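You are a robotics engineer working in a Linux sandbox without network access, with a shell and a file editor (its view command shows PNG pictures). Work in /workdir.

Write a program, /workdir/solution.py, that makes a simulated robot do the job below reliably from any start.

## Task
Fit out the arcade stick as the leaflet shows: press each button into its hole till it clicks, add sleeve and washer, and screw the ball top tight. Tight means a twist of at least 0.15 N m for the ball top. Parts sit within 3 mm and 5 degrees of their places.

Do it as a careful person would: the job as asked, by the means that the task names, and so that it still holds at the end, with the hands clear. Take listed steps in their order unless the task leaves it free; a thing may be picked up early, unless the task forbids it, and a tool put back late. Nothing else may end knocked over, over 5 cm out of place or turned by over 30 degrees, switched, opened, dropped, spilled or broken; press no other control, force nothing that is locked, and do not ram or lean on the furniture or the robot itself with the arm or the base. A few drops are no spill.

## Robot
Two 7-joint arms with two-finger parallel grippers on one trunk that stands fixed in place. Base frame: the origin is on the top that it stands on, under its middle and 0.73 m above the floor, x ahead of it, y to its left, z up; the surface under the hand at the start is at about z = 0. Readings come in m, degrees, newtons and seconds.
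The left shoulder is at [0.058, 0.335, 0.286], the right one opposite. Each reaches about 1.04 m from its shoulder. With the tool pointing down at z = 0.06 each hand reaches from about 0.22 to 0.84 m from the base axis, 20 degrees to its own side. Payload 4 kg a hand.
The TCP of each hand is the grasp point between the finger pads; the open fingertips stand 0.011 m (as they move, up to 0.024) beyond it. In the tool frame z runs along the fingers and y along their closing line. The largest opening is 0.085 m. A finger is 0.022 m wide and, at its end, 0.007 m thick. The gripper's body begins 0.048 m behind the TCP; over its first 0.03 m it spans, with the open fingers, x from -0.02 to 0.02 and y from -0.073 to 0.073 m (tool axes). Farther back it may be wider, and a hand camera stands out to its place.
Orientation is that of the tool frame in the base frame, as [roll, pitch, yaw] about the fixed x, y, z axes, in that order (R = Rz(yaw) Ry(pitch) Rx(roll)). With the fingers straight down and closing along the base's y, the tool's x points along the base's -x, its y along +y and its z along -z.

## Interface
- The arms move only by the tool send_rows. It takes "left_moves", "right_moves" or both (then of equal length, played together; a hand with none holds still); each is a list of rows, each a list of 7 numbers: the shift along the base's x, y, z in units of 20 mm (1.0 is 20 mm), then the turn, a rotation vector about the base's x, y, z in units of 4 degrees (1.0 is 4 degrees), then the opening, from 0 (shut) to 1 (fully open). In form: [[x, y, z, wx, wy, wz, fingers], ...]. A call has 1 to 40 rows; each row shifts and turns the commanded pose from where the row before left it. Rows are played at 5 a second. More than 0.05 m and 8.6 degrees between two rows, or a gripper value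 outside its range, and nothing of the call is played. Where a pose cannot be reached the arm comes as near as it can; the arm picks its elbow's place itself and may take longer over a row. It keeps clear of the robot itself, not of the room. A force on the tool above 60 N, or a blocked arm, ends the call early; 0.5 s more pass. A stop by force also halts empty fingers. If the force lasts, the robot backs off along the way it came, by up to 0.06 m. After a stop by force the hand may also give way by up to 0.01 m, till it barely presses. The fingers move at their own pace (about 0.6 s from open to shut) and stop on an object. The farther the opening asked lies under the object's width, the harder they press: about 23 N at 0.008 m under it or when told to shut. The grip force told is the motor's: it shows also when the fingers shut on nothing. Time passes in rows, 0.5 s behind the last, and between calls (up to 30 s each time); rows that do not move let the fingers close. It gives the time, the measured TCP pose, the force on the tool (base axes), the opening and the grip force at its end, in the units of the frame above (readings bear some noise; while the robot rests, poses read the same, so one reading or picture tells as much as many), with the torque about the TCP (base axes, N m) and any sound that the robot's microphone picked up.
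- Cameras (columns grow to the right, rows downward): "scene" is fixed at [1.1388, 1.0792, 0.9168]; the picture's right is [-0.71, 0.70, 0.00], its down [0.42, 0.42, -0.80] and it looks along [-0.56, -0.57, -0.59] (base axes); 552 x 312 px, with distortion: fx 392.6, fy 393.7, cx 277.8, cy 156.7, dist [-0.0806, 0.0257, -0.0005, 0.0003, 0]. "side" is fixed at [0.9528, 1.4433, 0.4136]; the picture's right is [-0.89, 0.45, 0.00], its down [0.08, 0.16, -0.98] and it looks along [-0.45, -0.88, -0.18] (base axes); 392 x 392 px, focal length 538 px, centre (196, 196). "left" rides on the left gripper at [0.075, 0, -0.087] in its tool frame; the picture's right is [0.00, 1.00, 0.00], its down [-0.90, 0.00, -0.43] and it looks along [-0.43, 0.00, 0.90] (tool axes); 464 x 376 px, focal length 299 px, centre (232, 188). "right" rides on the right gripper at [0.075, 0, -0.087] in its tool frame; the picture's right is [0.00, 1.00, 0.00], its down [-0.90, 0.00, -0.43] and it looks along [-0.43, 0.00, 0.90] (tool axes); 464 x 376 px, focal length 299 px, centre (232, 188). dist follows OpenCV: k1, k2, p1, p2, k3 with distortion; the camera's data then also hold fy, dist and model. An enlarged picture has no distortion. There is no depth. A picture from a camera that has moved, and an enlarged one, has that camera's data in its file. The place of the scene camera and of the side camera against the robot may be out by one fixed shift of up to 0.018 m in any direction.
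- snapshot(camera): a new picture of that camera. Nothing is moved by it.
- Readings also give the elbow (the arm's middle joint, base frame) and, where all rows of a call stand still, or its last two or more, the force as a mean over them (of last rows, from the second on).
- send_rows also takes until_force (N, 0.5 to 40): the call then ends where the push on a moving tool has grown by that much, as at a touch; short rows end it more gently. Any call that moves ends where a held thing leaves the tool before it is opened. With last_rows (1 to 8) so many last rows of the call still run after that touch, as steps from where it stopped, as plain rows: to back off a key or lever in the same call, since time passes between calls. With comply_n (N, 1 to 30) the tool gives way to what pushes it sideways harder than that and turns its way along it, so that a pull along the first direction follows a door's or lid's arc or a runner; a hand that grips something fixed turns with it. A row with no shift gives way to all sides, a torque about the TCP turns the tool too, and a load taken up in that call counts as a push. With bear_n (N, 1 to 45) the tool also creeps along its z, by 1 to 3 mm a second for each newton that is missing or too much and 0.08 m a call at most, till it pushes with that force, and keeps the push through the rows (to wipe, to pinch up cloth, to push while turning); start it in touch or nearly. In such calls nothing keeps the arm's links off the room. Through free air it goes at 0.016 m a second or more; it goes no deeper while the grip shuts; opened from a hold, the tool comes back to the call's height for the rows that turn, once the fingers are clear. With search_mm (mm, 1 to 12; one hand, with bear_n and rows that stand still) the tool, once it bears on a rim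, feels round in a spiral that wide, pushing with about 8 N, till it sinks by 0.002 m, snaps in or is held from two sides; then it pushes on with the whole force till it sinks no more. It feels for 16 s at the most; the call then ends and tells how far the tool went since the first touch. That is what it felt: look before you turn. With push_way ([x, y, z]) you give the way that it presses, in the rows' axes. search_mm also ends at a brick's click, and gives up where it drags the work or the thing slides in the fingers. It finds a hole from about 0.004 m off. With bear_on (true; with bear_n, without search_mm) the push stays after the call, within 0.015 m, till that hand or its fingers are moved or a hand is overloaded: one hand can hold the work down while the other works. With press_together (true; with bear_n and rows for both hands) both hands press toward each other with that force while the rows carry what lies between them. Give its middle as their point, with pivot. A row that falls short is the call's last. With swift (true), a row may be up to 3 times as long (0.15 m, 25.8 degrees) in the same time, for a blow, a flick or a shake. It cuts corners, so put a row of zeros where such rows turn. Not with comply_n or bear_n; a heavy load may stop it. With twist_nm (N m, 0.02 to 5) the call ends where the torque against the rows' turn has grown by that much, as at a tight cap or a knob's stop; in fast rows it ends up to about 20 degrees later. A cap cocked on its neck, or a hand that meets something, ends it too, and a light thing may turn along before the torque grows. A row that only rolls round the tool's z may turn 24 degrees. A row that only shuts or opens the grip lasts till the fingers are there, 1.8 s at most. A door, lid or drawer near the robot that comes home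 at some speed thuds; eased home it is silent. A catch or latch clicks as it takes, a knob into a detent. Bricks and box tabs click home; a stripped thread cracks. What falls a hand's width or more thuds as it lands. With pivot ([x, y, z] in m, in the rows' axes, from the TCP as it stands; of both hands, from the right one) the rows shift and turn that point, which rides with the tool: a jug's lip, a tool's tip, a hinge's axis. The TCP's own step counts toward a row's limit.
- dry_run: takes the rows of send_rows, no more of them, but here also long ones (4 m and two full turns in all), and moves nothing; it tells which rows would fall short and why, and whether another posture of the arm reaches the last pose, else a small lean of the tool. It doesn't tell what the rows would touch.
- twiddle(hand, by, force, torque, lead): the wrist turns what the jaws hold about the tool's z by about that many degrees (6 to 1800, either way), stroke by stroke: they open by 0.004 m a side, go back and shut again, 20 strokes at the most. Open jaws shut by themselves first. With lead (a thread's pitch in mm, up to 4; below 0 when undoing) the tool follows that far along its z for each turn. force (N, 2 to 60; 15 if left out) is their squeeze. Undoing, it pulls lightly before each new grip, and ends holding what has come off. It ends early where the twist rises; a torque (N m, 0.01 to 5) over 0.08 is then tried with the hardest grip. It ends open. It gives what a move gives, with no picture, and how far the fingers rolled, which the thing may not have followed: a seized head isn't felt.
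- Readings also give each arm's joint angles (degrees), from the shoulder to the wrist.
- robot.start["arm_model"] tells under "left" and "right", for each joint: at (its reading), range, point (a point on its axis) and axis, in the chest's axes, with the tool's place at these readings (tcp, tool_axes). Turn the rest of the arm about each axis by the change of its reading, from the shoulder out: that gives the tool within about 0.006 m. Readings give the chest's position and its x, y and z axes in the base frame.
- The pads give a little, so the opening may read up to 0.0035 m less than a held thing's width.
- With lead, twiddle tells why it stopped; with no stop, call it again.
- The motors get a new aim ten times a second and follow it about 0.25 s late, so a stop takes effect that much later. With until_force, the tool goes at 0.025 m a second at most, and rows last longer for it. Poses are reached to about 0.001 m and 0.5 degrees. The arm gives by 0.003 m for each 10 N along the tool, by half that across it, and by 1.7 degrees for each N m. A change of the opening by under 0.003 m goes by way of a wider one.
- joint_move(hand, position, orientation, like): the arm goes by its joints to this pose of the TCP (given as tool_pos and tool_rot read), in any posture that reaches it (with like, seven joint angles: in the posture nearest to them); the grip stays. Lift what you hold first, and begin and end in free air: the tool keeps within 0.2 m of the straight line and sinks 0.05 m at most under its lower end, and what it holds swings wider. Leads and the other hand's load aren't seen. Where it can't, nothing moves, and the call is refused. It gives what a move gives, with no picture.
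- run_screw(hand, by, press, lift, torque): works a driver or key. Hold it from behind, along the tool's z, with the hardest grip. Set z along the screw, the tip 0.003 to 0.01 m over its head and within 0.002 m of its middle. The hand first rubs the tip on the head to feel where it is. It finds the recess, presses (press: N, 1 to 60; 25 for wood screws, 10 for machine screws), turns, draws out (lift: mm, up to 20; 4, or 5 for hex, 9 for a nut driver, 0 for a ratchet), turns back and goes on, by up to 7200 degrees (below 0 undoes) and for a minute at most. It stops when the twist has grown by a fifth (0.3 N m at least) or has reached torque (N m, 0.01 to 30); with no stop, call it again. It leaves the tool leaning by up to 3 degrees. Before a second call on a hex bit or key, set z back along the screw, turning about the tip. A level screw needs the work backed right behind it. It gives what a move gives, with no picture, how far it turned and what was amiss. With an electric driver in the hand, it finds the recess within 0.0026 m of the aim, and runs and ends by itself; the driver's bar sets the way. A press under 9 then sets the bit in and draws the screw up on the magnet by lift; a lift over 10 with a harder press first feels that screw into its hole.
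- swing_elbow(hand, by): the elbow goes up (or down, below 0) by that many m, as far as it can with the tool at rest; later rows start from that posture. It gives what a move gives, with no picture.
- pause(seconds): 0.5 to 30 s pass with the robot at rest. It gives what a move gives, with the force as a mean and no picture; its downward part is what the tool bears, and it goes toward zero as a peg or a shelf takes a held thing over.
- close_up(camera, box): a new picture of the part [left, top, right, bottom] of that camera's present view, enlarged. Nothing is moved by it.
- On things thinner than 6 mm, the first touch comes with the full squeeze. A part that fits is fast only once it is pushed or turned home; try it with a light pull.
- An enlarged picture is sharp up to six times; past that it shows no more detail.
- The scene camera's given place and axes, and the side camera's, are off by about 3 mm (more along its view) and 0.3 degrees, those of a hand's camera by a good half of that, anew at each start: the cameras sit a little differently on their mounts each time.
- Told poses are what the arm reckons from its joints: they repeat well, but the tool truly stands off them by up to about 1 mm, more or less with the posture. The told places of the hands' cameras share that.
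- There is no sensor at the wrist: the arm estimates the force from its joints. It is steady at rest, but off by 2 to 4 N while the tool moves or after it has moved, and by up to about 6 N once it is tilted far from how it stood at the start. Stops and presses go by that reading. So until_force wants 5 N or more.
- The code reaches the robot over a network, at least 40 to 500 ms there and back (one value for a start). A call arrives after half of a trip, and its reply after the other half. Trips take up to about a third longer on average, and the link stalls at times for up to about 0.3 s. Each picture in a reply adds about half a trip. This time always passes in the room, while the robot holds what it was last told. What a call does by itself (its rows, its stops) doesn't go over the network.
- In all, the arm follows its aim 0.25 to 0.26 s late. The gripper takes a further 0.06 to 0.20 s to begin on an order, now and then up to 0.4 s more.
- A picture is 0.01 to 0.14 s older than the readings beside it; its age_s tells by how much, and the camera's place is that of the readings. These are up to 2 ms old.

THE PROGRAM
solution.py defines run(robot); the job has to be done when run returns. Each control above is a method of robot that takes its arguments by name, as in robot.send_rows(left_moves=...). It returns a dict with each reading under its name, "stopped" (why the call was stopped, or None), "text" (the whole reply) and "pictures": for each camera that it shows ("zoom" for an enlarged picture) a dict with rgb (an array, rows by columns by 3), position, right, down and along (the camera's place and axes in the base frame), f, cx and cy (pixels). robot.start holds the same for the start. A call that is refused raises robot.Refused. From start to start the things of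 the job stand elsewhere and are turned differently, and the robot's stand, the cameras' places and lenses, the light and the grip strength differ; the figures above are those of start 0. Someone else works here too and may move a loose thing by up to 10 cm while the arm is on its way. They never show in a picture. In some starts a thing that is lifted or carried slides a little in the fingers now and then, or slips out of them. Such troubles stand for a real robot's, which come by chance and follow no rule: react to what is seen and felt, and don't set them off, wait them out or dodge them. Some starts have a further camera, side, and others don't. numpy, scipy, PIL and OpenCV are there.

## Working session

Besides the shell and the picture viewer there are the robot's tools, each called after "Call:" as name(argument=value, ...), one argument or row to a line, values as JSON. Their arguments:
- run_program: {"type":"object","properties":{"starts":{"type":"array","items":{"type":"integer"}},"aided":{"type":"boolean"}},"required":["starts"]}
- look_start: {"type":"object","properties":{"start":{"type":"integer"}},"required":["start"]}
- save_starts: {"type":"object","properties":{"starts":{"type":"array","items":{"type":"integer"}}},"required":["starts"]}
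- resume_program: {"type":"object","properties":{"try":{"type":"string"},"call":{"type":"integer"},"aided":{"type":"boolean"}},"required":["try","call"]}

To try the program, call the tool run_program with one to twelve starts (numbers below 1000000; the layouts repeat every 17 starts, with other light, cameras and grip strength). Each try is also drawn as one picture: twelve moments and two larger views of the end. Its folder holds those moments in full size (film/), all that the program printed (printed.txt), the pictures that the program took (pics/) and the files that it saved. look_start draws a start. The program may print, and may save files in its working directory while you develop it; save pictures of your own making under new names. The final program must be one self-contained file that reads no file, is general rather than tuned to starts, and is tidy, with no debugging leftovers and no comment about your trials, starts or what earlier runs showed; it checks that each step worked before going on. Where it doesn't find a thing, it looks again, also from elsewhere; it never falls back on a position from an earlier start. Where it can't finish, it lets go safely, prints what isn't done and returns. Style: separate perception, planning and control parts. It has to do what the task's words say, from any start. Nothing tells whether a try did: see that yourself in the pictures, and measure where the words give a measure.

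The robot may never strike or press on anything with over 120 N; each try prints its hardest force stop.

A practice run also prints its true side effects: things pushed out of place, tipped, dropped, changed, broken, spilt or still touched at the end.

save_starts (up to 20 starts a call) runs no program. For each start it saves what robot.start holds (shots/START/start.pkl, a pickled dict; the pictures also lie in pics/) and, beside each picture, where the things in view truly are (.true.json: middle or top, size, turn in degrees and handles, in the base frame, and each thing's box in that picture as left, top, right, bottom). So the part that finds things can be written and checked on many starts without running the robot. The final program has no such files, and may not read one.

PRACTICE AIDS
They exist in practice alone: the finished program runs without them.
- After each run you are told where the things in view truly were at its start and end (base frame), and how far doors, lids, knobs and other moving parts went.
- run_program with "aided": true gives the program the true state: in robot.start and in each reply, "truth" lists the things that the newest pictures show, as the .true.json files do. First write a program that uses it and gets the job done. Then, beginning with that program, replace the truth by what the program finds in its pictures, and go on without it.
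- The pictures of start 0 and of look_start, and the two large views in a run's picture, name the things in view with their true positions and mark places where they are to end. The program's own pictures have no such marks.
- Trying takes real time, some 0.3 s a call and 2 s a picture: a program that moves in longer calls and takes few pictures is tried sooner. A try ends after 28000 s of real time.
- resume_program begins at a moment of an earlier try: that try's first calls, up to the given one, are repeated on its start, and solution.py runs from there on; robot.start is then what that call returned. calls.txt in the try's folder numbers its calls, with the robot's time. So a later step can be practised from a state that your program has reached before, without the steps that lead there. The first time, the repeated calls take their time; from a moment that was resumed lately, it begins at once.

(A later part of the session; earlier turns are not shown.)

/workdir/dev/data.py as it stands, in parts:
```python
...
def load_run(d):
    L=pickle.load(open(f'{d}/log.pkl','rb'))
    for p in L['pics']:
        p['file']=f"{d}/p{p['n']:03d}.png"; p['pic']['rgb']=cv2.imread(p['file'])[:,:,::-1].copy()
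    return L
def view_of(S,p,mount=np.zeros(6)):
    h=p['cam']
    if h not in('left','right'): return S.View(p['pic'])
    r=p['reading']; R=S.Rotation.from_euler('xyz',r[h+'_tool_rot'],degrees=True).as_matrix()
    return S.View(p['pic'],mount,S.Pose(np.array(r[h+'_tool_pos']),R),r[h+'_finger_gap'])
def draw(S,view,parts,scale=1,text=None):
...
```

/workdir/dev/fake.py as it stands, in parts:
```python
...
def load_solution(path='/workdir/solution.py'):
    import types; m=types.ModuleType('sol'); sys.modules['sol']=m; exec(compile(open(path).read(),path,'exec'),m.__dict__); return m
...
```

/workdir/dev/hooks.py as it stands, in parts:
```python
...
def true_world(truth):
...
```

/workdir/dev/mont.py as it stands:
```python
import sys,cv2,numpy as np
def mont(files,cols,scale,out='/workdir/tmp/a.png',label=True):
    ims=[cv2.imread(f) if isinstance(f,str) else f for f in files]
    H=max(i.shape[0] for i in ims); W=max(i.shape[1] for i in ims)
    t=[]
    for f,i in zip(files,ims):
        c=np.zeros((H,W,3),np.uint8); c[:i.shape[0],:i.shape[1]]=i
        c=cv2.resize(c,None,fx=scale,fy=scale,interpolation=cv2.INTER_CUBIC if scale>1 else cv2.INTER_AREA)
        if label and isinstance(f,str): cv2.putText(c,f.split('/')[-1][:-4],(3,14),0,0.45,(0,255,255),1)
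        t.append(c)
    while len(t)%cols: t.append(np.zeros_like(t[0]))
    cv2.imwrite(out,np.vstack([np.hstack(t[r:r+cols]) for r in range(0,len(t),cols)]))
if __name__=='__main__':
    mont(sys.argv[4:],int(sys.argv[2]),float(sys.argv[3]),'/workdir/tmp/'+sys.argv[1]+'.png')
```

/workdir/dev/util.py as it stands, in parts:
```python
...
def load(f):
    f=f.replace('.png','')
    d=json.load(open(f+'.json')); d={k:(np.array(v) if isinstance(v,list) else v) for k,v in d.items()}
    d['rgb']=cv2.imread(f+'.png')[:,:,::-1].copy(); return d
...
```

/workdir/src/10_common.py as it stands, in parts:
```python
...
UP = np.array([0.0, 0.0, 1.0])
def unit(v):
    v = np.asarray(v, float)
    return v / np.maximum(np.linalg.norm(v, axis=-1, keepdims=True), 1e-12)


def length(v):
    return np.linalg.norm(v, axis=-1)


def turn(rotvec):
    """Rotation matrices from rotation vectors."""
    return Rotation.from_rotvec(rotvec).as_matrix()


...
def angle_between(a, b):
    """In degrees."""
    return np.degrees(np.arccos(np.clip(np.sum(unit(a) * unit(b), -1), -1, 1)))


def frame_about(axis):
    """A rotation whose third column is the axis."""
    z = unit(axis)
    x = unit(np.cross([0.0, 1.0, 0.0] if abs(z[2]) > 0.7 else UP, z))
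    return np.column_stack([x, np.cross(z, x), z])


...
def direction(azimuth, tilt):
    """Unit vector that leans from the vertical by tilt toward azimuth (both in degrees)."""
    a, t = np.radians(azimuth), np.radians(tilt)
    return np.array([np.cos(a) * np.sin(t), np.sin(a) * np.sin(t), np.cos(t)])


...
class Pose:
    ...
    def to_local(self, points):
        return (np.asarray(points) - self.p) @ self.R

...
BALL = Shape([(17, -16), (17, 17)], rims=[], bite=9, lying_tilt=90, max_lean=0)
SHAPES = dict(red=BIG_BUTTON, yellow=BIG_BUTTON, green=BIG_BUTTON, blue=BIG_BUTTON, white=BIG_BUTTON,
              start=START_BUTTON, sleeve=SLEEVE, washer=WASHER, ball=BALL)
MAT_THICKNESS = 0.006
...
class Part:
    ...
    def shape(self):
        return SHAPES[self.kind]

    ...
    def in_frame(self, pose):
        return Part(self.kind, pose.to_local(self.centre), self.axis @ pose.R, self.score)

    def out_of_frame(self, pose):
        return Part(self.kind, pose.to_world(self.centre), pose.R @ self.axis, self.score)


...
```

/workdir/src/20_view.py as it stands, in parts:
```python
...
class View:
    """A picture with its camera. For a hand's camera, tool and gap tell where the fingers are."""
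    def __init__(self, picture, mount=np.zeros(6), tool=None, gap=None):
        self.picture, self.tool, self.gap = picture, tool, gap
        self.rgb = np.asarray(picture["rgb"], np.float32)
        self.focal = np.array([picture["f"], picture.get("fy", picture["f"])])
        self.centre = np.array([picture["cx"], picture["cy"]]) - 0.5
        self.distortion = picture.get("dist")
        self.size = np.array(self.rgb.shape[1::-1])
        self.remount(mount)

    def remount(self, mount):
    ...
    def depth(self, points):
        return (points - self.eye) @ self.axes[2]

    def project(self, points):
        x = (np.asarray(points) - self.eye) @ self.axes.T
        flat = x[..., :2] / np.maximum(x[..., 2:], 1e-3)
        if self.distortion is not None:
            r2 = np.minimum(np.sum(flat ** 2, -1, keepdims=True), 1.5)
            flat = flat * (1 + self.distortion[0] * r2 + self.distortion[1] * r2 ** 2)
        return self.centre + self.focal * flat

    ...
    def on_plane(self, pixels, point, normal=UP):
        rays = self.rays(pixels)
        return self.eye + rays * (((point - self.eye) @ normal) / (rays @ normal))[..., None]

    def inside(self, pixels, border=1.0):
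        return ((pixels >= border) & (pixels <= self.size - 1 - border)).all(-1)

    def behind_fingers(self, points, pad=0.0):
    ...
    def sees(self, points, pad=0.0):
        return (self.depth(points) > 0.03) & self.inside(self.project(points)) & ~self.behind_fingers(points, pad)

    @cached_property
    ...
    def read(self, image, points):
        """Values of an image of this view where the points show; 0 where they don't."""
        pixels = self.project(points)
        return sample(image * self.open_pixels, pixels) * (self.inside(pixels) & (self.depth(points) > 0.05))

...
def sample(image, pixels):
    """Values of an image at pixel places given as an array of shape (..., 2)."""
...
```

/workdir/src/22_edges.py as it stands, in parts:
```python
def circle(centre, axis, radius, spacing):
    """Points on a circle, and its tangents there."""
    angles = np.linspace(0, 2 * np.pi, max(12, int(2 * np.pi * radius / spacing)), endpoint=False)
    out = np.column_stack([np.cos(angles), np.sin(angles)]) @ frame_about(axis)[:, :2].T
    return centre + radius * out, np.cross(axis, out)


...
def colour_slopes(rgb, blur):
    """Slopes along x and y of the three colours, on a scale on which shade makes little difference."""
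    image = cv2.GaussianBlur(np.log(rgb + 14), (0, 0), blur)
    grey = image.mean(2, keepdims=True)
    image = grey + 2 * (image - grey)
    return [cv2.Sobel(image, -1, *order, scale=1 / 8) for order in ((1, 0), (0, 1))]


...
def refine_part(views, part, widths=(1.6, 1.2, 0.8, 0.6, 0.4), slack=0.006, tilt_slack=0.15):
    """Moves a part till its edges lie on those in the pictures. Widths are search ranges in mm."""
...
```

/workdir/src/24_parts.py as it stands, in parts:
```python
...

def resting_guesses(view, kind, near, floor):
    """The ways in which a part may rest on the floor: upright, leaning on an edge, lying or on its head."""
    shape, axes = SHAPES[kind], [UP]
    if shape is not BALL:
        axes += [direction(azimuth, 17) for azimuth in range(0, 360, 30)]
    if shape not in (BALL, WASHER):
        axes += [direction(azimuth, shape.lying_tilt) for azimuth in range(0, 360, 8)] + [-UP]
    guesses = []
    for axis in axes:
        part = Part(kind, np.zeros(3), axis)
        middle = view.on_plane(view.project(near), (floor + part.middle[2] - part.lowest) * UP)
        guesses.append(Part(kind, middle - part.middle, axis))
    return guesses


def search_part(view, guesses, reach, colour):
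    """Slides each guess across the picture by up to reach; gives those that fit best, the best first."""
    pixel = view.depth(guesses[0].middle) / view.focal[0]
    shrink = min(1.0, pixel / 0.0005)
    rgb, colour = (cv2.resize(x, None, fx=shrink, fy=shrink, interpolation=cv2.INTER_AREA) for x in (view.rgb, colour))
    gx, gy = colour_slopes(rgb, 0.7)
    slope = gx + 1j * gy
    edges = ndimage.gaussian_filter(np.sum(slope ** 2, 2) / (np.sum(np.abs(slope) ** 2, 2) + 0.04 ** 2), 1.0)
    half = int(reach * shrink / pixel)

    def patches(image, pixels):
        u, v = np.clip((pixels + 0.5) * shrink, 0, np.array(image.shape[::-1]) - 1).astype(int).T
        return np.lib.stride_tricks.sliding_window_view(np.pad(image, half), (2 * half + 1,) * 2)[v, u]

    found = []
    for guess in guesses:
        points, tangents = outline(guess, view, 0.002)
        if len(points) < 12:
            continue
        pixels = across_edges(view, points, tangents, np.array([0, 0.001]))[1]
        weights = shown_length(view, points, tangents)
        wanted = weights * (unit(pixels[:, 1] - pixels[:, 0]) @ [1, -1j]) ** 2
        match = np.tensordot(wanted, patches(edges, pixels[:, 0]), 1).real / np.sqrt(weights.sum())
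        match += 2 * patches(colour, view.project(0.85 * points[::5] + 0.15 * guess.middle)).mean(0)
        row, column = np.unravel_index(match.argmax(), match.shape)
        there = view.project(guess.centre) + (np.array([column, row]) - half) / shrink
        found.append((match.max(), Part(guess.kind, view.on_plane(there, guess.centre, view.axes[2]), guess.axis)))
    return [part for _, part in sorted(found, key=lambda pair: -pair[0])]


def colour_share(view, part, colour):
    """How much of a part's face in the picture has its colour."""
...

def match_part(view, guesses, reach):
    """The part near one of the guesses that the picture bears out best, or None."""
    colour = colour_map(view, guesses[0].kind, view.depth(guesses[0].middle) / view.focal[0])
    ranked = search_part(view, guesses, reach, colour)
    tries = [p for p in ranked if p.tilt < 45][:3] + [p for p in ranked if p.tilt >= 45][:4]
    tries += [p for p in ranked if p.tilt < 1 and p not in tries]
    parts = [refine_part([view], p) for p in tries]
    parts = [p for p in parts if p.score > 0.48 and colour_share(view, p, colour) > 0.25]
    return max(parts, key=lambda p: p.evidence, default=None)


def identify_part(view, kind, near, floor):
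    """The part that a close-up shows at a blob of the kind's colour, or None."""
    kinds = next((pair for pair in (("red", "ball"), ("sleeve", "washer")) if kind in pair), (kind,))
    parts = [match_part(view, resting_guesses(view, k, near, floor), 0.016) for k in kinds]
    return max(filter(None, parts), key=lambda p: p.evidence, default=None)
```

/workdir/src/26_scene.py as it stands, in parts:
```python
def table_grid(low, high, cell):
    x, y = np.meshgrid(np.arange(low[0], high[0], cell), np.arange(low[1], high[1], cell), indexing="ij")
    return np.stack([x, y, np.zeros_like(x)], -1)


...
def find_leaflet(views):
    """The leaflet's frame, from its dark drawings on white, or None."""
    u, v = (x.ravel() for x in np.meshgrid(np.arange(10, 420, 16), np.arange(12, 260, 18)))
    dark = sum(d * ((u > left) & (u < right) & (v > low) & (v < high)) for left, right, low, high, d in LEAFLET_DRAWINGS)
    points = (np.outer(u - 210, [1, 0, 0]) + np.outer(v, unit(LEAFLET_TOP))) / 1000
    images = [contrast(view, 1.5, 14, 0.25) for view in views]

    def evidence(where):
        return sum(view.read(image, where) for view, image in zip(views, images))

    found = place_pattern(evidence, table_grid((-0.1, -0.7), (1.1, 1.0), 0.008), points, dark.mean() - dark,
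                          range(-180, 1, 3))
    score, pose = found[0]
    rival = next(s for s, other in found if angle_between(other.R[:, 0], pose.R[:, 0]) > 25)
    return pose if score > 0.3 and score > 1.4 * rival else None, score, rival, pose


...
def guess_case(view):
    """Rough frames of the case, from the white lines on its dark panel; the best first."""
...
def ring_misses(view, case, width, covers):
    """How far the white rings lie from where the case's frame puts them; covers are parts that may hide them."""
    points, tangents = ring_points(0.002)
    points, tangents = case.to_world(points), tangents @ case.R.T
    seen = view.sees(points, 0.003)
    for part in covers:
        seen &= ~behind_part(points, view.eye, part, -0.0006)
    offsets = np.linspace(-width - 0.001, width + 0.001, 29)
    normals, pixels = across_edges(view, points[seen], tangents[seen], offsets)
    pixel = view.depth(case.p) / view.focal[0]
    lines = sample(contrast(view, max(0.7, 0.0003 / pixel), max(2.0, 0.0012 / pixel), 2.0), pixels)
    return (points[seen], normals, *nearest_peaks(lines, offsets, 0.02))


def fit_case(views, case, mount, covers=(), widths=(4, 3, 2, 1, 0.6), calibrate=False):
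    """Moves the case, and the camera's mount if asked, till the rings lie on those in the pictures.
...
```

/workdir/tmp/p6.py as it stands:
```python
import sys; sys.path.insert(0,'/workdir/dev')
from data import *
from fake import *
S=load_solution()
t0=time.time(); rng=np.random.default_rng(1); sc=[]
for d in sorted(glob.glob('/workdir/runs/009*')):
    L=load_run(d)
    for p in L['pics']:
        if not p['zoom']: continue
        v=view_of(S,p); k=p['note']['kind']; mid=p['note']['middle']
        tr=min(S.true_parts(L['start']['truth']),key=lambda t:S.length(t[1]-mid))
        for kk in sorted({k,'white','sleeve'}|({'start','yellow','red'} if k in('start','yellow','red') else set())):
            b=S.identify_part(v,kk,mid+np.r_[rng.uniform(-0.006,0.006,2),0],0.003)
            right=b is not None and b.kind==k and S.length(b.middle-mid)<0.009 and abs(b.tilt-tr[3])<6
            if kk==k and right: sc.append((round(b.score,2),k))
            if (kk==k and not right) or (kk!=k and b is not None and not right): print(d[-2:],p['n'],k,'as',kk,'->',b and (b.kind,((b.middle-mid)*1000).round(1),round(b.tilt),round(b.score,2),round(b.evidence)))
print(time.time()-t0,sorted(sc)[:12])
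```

View /workdir/tmp/a.png

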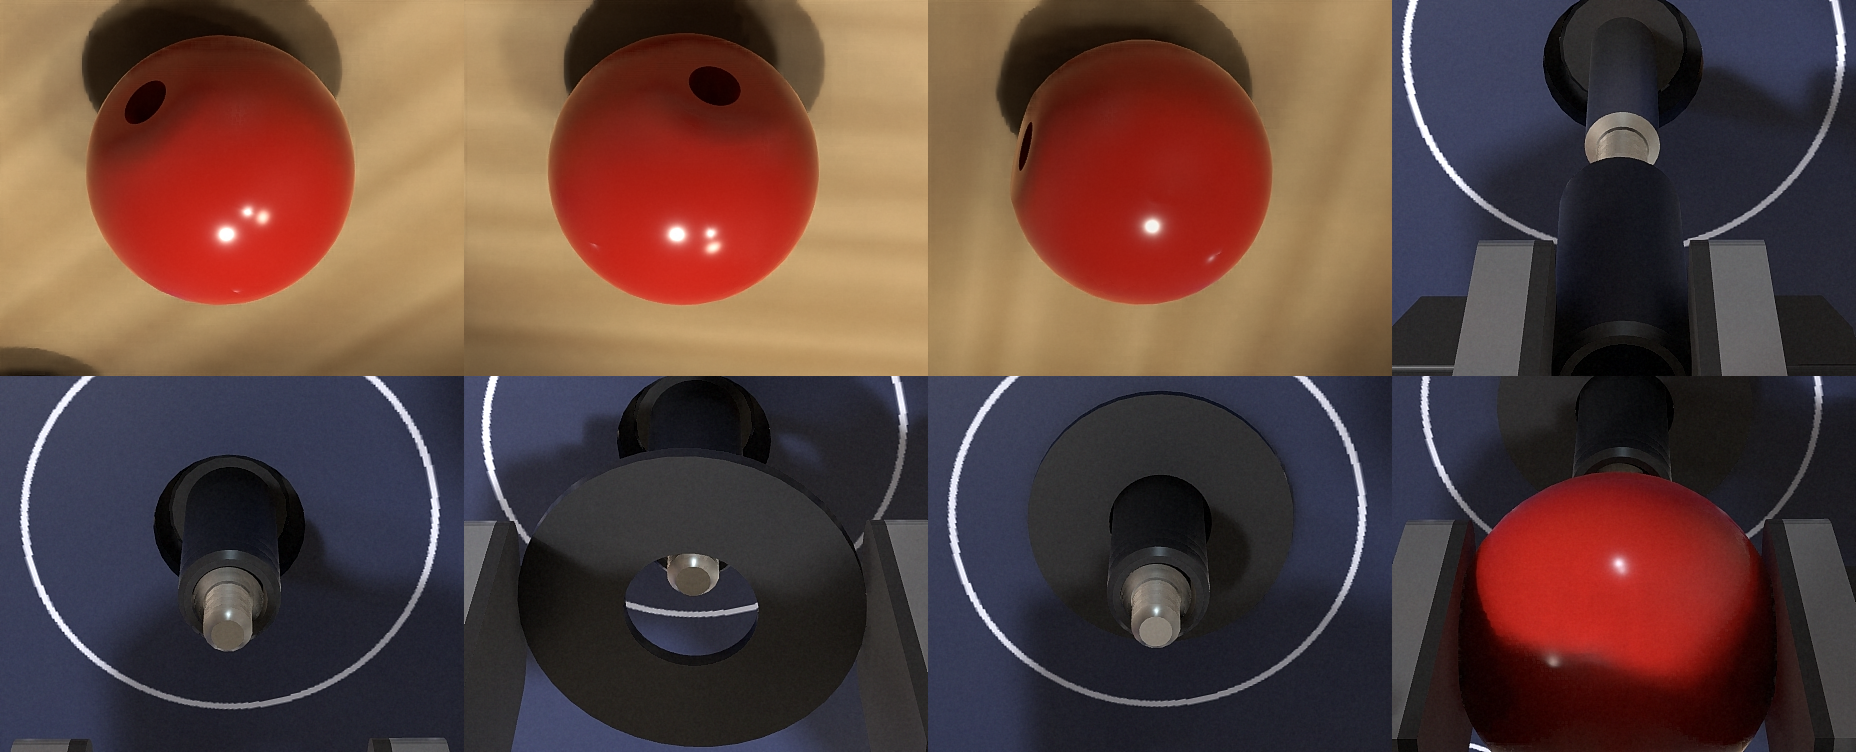

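```bash
cd /workdir && python3 - <<'E'
import re
def sub(f,a,b):
    s=open(f).read(); assert s.count(a)==1,(f,a,s.count(a)); open(f,'w').write(s.replace(a,b))
sub('src/20_view.py','''        self.size = np.array(self.rgb.shape[1::-1])
''','''        self.size = np.array(self.rgb.shape[1::-1])
        self.hidden_below = -np.inf     # for a look at a part that is sunk into the panel
''')
sub('src/20_view.py','''        return (self.depth(points) > 0.03) & self.inside(self.project(points)) & ~self.behind_fingers(points, pad)
''','''        return ((self.depth(points) > 0.03) & self.inside(self.project(points))
                & (points[..., 2] > self.hidden_below) & ~self.behind_fingers(points, pad))

    def pixel_width(self, point):
        return self.depth(point) / self.focal[0]
''')
s=open('src/24_parts.py').read()
a=s.index('HUES ='); b=s.index('def resting_guesses')
s=s[:a]+'''# Hues from and to, in degrees, and the least saturation.
HUES = dict(red=(-14, 12, 0.5), ball=(-14, 12, 0.5), start=(13, 27, 0.68), yellow=(35, 66, 0.55),
            green=(100, 170, 0.25), blue=(195, 255, 0.25))
CLOTH_HUE = (24, 35, 0.63)


def hsv(rgb):
    return cv2.split(cv2.cvtColor(np.asarray(rgb, np.float32) + 3, cv2.COLOR_RGB2HSV))


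def ramp(value, zero, one):
    return np.clip((value - zero) / (one - zero), 0, 1)


def hue_map(rgb, low, high, least):
    hue, saturation, _ = hsv(rgb)
    return ((hue - low) % 360 < high - low) * ramp(saturation, least - 0.06, least + 0.06)


def colour_maps(view, pixel):
    """For each kind, how well each pixel has its colour and stands out, from 0 to 1; pixel is a pixel's width."""
    rgb = cv2.GaussianBlur(view.rgb, (0, 0), 0.7)
    small = cv2.resize(rgb, None, fx=pixel / 0.003, fy=pixel / 0.003, interpolation=cv2.INTER_AREA)
    usual = cv2.medianBlur(np.pad(small.astype(np.uint8), ((13, 13), (13, 13), (0, 0)), "reflect"), 27)
    usual = cv2.resize(usual[13:-13, 13:-13], tuple(view.size)).astype(np.float32)
    unusual = ramp(np.abs(np.log((rgb + 10) / (usual + 10))).max(2), 0.1, 0.3)
    maps = {kind: hue_map(rgb, *hues) * unusual for kind, hues in HUES.items()}
    (_, saturation, value), (_, usual_saturation, usual_value) = hsv(rgb), hsv(usual)
    pale = np.maximum(ramp(saturation / (usual_saturation + 0.01), 0.85, 0.6) * ramp(value / usual_value, 0.55, 0.9),
                      ramp(rgb.min(2) / usual_value, 1.3, 1.8))
    dark = ramp(value / usual_value, 0.7, 0.3) * ramp(saturation - usual_saturation, 0.35, 0.0)
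    return dict(maps, white=pale, sleeve=dark, washer=dark)


def spot_parts(view, height):
    """For each kind, the places at about this height where the picture has a blob of its colour, the best first."""
    pixel = view.pixel_width(view.on_plane(view.centre, height * UP))
    if not 0 < pixel < 0.004:
        return {}
    ring = circle(np.zeros(3), UP, 0.03, 0.015)[0][:, :2] / pixel
    spots = {}
    for kind, colour in colour_maps(view, pixel).items():
        size = 0.5 * SHAPES[kind].radius / pixel
        blobs = cv2.GaussianBlur(colour * view.open_pixels, (0, 0), size)
        peaks = np.argwhere((blobs == ndimage.maximum_filter(blobs, int(3 * size))) & (blobs > 0.2))[:, ::-1]
        around = np.sort(sample(cv2.GaussianBlur(colour, (0, 0), size), peaks[:, None] + ring), 1)[:, -5:].mean(1)
        strength = sample(blobs, peaks) - around
        order = [k for k in np.argsort(-strength) if strength[k] > 0.17 and view.inside(peaks[k], 0.012 / pixel)]
        spots[kind] = [p for p in view.on_plane(peaks[order], height * UP) if 0.1 < view.depth(p) < 0.7]
    return spots


'''+s[b:]
s=s.replace('pixel = view.depth(guesses[0].middle) / view.focal[0]','pixel = view.pixel_width(guesses[0].middle)')
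a=s.index('def match_part')
s=s[:a]+'''def match_part(view, guesses, reach):
    """The part near one of the guesses whose edges the picture bears out best, or None."""
    if not view.inside(view.project(guesses[0].middle), -50) or not 0.04 < view.depth(guesses[0].middle) < 0.8:
        return None
    kind = guesses[0].kind
    ranked = search_part(view, guesses, reach, colour_maps(view, view.pixel_width(guesses[0].middle))[kind])
    tries = [p for p in ranked if p.tilt < 45][:3] + [p for p in ranked if p.tilt >= 45][:4]
    tries += [p for p in ranked if p.tilt < 1 and p not in tries]
    parts = [refine_part([view], p) for p in tries]
    return max([p for p in parts if p.score > (0.42 if kind in HUES else 0.5)], key=lambda p: p.evidence, default=None)


def has_own_colour(view, part):
    maps = colour_maps(view, view.pixel_width(part.middle))
    if part.kind in HUES:
        return colour_share(view, part, maps[part.kind]) > 0.25
    vivid = np.max([maps[kind] for kind in ("red", "green", "blue", "yellow")], 0)
    return colour_share(view, part, maps[part.kind]) > 0.25 and colour_share(view, part, vivid) < 0.3


def identify_part(view, kind, near, floor):
    """The part that a close-up shows at a blob of the kind's colour, or None."""
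    kinds = next((pair for pair in (("red", "ball"), ("sleeve", "washer")) if kind in pair), (kind,))
    parts = [match_part(view, resting_guesses(view, k, near, floor), 0.016) for k in kinds]
    return max([p for p in parts if p and has_own_colour(view, p)], key=lambda p: p.evidence, default=None)


def match_held(view, held):
    """Where the part sits in the fingers, in the tool frame, or None. It may have slid or swung between the pads."""
    guesses = [Part(held.kind, held.centre, turn([0, np.radians(swing), 0]) @ held.axis).out_of_frame(view.tool)
               for swing in ((0,) if held.shape is BALL else (0, 7, -7, 15, -15, 25, -25, 36, -36))]
    part = match_part(view, guesses, 0.008)
    return part and part.in_frame(view.tool)


def find_hole(view, ball):
    """The ball's axis, if its dark threaded hole shows in the picture, else None."""
    to_eye = unit(view.eye - ball.centre)
    tilts, azimuths = np.meshgrid(np.arange(1, 73, 1.5), np.arange(0, 360, 2))
    ways = direction(azimuths.ravel(), tilts.ravel()).T @ frame_about(to_eye).T
    across = unit(np.cross(ways, to_eye))
    red = cv2.GaussianBlur(view.rgb[..., 0], (0, 0), 1.0) + 8

    def redness(degrees):
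        angles = np.linspace(0, 2 * np.pi, 10, endpoint=False)[:, None, None]
        out = np.cos(angles) * across + np.sin(angles) * np.cross(ways, across)
        points = ball.centre + BALL.radius * (0.94 * ways + np.sin(np.radians(degrees)) * out)
        return np.sort(sample(red, view.project(points)), 0)

    darkness = np.log(redness(14)[1] / np.maximum(redness(6)[-2], redness(2)[-1]))
    darkness *= view.sees(ball.centre + BALL.radius * ways, 0.004)
    if darkness.max() < 0.45:
        return None
    close = (darkness > 0.8 * darkness.max()) & (angle_between(ways, ways[darkness.argmax()]) < 10)
    return -unit(ways[close].mean(0))
'''
open('src/24_parts.py','w').write(s)
sub('src/26_scene.py',"return pose if score > 0.3 and score > 1.4 * rival else None, score, rival, pose","return pose if score > 0.25 and score > 1.25 * rival else None")
sub('src/26_scene.py',"pixel = view.depth(case.p) / view.focal[0]","pixel = view.pixel_width(case.p)")
s=open('src/26_scene.py').read().rstrip()+'''


def find_case(view, mount):
    """The case's frame, if the picture shows its panel, else None."""
    for score, guess in guess_case(view):
        if score > 0.38:
            case, _, share = fit_case([view], guess, mount)
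            if share > 0.45:
                return case
    return None


def map_table(view):
    """Spots on the table that are covered by cloth, and spots around which it is plain, hence bare and level."""
    below = view.on_plane(view.centre, np.zeros(3))
    grid = table_grid(below - 0.3, below + 0.3, 0.004) + MAT_THICKNESS * UP
    seen = view.sees(grid, 0.006) & (view.depth(grid) < 0.6)
    rgb = sample(cv2.GaussianBlur(view.rgb, (0, 0), 1.0), view.project(grid))
    cloth = ndimage.binary_opening((hue_map(rgb, *CLOTH_HUE) > 0.5) & seen, iterations=6)
    slope = length(np.concatenate(colour_slopes(rgb, 0.5), 2))
    plain = ndimage.binary_erosion(seen & (slope < 0.06) & ~ndimage.binary_dilation(cloth, iterations=8),
                                   np.ones((11, 11)))
    return [grid[::5, ::5][mask[::5, ::5], :2] for mask in (cloth, plain)]


'''
open('src/26_scene.py','w').write(s)
E
cat tmp/p1.py tmp/p4.py
cat > tmp/p7.py <<'E'
import sys; sys.path.insert(0,'/workdir/dev')
from data import *
from fake import *
import json
S=load_solution()
ims=[]
for n in ('055','060','067'):
    j=json.load(open(f'/workdir/runs/005_start7/pics/{n}_zoom.json')); j={k:np.array(v) if isinstance(v,list) else v for k,v in j.items()}
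    j['rgb']=cv2.imread(f'/workdir/runs/005_start7/pics/{n}_zoom.png')[:,:,::-1]
    v=S.View(j); near=v.on_plane(v.centre,np.array([0,0,0.017])); t=time.time()
    b=S.identify_part(v,'red',near,0.0); t1=time.time(); a=S.find_hole(v,b); print(b.kind,b.centre,b.score,a,a is not None and S.angle_between(a,S.UP),t1-t,time.time()-t1)
for d in sorted(glob.glob('/workdir/runs/009*')):
    L=load_run(d); w=S.true_world(L['start']['truth']); m0=None
    for p in L['pics']:
        if p['cam']!='left': continue
        v=view_of(S,p)
        if p['zoom']:
            if p['note']['kind']=='ball':
                b=S.identify_part(v,'red',p['note']['middle'],0.003); print(d[-2:],'ball',b.kind,S.find_hole(v,b))
            continue
        m=v.tool.to_local(p['pic']['position']); m0=m if m0 is None else m0; print(((m-m0)*1000).round(2),end=' ')
        cl,pl=S.map_table(v); im=draw(S,v,[])
        for pts,c in((cl,(255,0,0)),(pl,(0,255,0))):
            for u in v.project(np.c_[pts,np.full(len(pts),0.006)]): cv2.circle(im,tuple(u.astype(int)),2,c,-1)
        ims.append(im)
mont(ims,6,0.65)
E
dev/build.sh dev/hooks.py dev/e5.py; python3 tmp/p7.py; python3 tmp/p6.py
```

```text
import sys; sys.path.insert(0,'/workdir/dev')
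from data import *
from fake import *
S=load_solution()
ims=[];res=[];t0=time.time()
for d in sorted(glob.glob('/workdir/runs/009*')):
    L=load_run(d)
    for p in L['pics']:
        if not p['zoom']: continue
        v=view_of(S,p); k=p['note']['kind']; mid=p['note']['middle']
        tr=min(S.true_parts(L['start']['truth']),key=lambda t:S.length(t[1]-mid))
        g=[]
        for a in S.resting_axes(S.SHAPES[k]):
            q=S.Part(k,np.zeros(3),a); z=(0.015 if k=='washer' else 0.003)-q.lowest
            m=v.on_plane(v.project(mid+[0.004,-0.003,0]),np.r_[0,0,z+q.middle[2]]); g.append(S.Part(k,m-q.middle,a))
        c=[S.refine_part([v],x) for x in S.search_part(v,g,0.014)]
        b=max(c,key=lambda x:x.evidence)
        res.append((d,p['n'],b.kind,b.centre,b.axis))
        print(d[-2:],p['n'],k,'err',((b.middle-mid)*1000).round(1),'tilt',round(b.tilt),tr[3],'az',round(np.degrees(np.arctan2(b.axis[1],b.axis[0]))),tr[2],'sc %.2f ev %.0f'%(b.score,b.evidence),[int(x.evidence) for x in c],'grain %.3f'%v.grain)
        ims.append(draw(S,v,[b],0.66,f"{d[-2:]} {p['n']} {b.score:.2f}"))
print(time.time()-t0); pickle.dump(res,open('/workdir/tmp/fits.pkl','wb'))
mont(ims[:42],6,1); mont(ims[42:],6,1,'/workdir/tmp/b.png')
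import sys; sys.path.insert(0,'/workdir/dev')
from data import *
from fake import *
S=load_solution()
for s in range(17):
    d=start_of(s); w=S.true_world(d['truth']); f=Fake(S,s); views=[]
    for c,p in d['pictures'].items():
        if c=='side': continue
        if c in('left','right'): a=S.Arm(f,c); views.append(S.View(p,tool=a.pose,gap=a.gap))
        else: views.append(S.View(p))
    t=time.time(); ok,sc,rv,pose=S.find_leaflet(views)
    print(s,ok is not None,'%.2f %.2f'%(sc,rv),w.leaflet.to_local(pose.p)[:2].round(3),S.angle_between(pose.R[:,0],w.leaflet.R[:,0]).round(),round(time.time()-t,1))
for d in sorted(glob.glob('/workdir/runs/009*')):
    L=load_run(d); w=S.true_world(L['start']['truth'])
    for p in L['pics']:
        if p['zoom'] or p['cam']!='left': continue
        v=view_of(S,p); t=time.time(); g=S.guess_case(v); out=[]
        for sc,c in g:
            c2,m,share=S.fit_case([v],c,np.zeros(6)); out.append(('%.2f %.2f'%(sc,share),((c2.p-w.case.p)*1000).round(1).tolist(),round(S.angle_between(c2.R[:,0],w.case.R[:,0]),1)))
        if v.sees(w.case.p[None])[0] or max(float(o[0][-4:]) for o in out)>0.3: print(d[-2:],p['n'],v.sees(w.case.p[None]),out,round(time.time()-t,1))
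ball [0.1654 0.2052 0.0181] 0.9285303735661137 [-0.5536  0.8254 -0.1104] 96.3362181837675 0.536121129989624 0.014299631118774414
ball [0.1683 0.2082 0.0183] 0.9347032386218712 [-0.5877  0.8019 -0.1076] 96.17682876954214 0.48508739471435547 0.014537572860717773
127.4409716129303 [(np.float64(0.49), 'yellow'), (np.float64(0.5), 'green'), (np.float64(0.55), 'red'), (np.float64(0.57), 'start'), (np.float64(0.59), 'yellow'), (np.float64(0.6), 'blue'), (np.float64(0.62), 'white'), (np.float64(0.64), 'green'), (np.float64(0.64), 'yellow'), (np.float64(0.65), 'green'), (np.float64(0.65), 'red'), (np.float64(0.66), 'start')]Traceback (most recent call last):
  File "/workdir/tmp/p7.py", line 11, in <module>
    b=S.identify_part(v,'red',near,0.0); t1=time.time(); a=S.find_hole(v,b); print(b.kind,b.centre,b.score,a,a is not None and S.angle_between(a,S.UP),t1-t,time.time()-t1)
                                                           ~~~~~~~~~~~^^^^^
  File "/workdir/solution.py", line 580, in find_hole
    to_eye = unit(view.eye - ball.centre)
                             ^^^^^^^^^^^
AttributeError: 'NoneType' object has no attribute 'centre'
```

View /workdir/tmp/a.png

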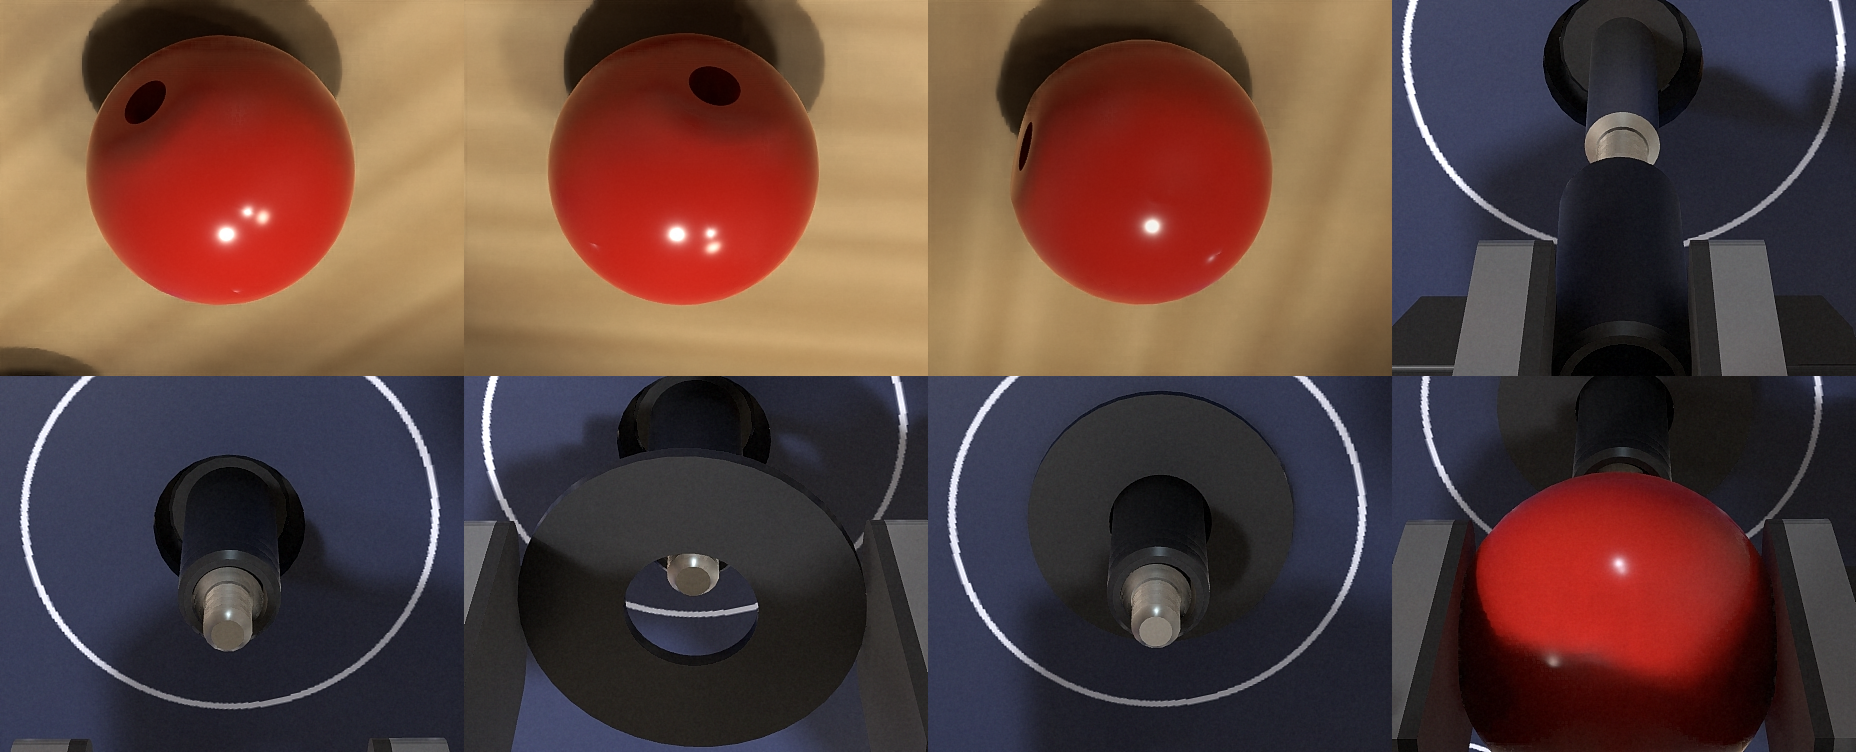

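```bash
cd /workdir && cat > tmp/q2.py <<'E'
import sys; sys.path.insert(0,'/workdir/dev')
from data import *
from fake import *
import json
S=load_solution()
for n in ('060','067'):
    j=json.load(open(f'/workdir/runs/005_start7/pics/{n}_zoom.json')); j={k:np.array(v) if isinstance(v,list) else v for k,v in j.items()}
    j['rgb']=cv2.imread(f'/workdir/runs/005_start7/pics/{n}_zoom.png')[:,:,::-1]
    v=S.View(j); near=v.on_plane(v.centre,np.array([0,0,0.017])); print(near,v.centre,v.project(near))
    near=v.on_plane(v.size/2,np.array([0,0,0.017])); print(near)
    b=S.identify_part(v,'red',near,0.0); print(b, S.find_hole(v,b))
E
python3 tmp/q2.py
```

```text
[0.1647 0.2089 0.017 ] [232.5 178.7] [232.4446 178.7597]
[0.1635 0.2101 0.017 ]
Part(kind='ball', centre=array([0.1682, 0.2082, 0.0183]), axis=array([ 0., -0.,  1.]), score=np.float64(0.9353138789573384), evidence=np.float64(67.34327116947786)) [-0.5877  0.8019 -0.1076]
[0.1742 0.232  0.017 ] [254.2 319.2] [254.2787 319.2198]
[0.1626 0.2099 0.017 ]
Part(kind='ball', centre=array([0.1625, 0.2053, 0.0184]), axis=array([0., 0., 1.]), score=np.float64(0.8785495686715655), evidence=np.float64(61.326254279185946)) None
```

```bash
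cd /workdir && sed -i 's/near=v.on_plane(v.centre,/near=v.on_plane(v.size\/2,/' tmp/p7.py && python3 tmp/p7.py
```

```text
ball [0.1654 0.2052 0.0181] 0.9284049109370061 [-0.5536  0.8254 -0.1104] 96.33625737485616 0.46952199935913086 0.014000654220581055
ball [0.1682 0.2082 0.0183] 0.9353138789573384 [-0.5877  0.8019 -0.1076] 96.17686659533115 0.3969230651855469 0.012871265411376953
ball [0.1625 0.2053 0.0184] 0.8785495686715655 None False 0.38141751289367676 0.01270604133605957
[0. 0. 0.] [-0.18 -0.31  1.14] [-0.39 -0.19 -0.64] [-1.17  0.79 -0.8 ] 17 ball ball None
[-1.15  0.76 -0.39] [0. 0. 0.] [-0.33  0.74 -0.33] 18 ball ball None
[-0.62 -0.   -0.42] [-0.25  1.23 -0.18] [-0.54  1.28 -0.33] [0. 0. 0.] [-0.53  0.18 -0.2 ] [-1.51  0.49 -0.84] [-0.84  0.86 -0.02] 22 ball ball None
[-1.33  1.33 -0.63] [0. 0. 0.] [-0.14 -0.71  0.15] 27 ball ball None
[ 0.03  0.21 -0.54] [-0.43 -1.19  0.12] [-0.02 -0.02 -0.35] [0. 0. 0.] [-0.37 -0.02 -0.57] [-0.43 -0.1  -0.61] 28 ball ball None
[ 0.02 -0.45 -0.04] [-0.01 -0.24  0.05] [0. 0. 0.] [-0.2   1.    0.01] [-0.48 -0.14  0.42] [-0.34 -0.12 -0.02] [-0.76  0.81  0.04] 31 ball ball None
```

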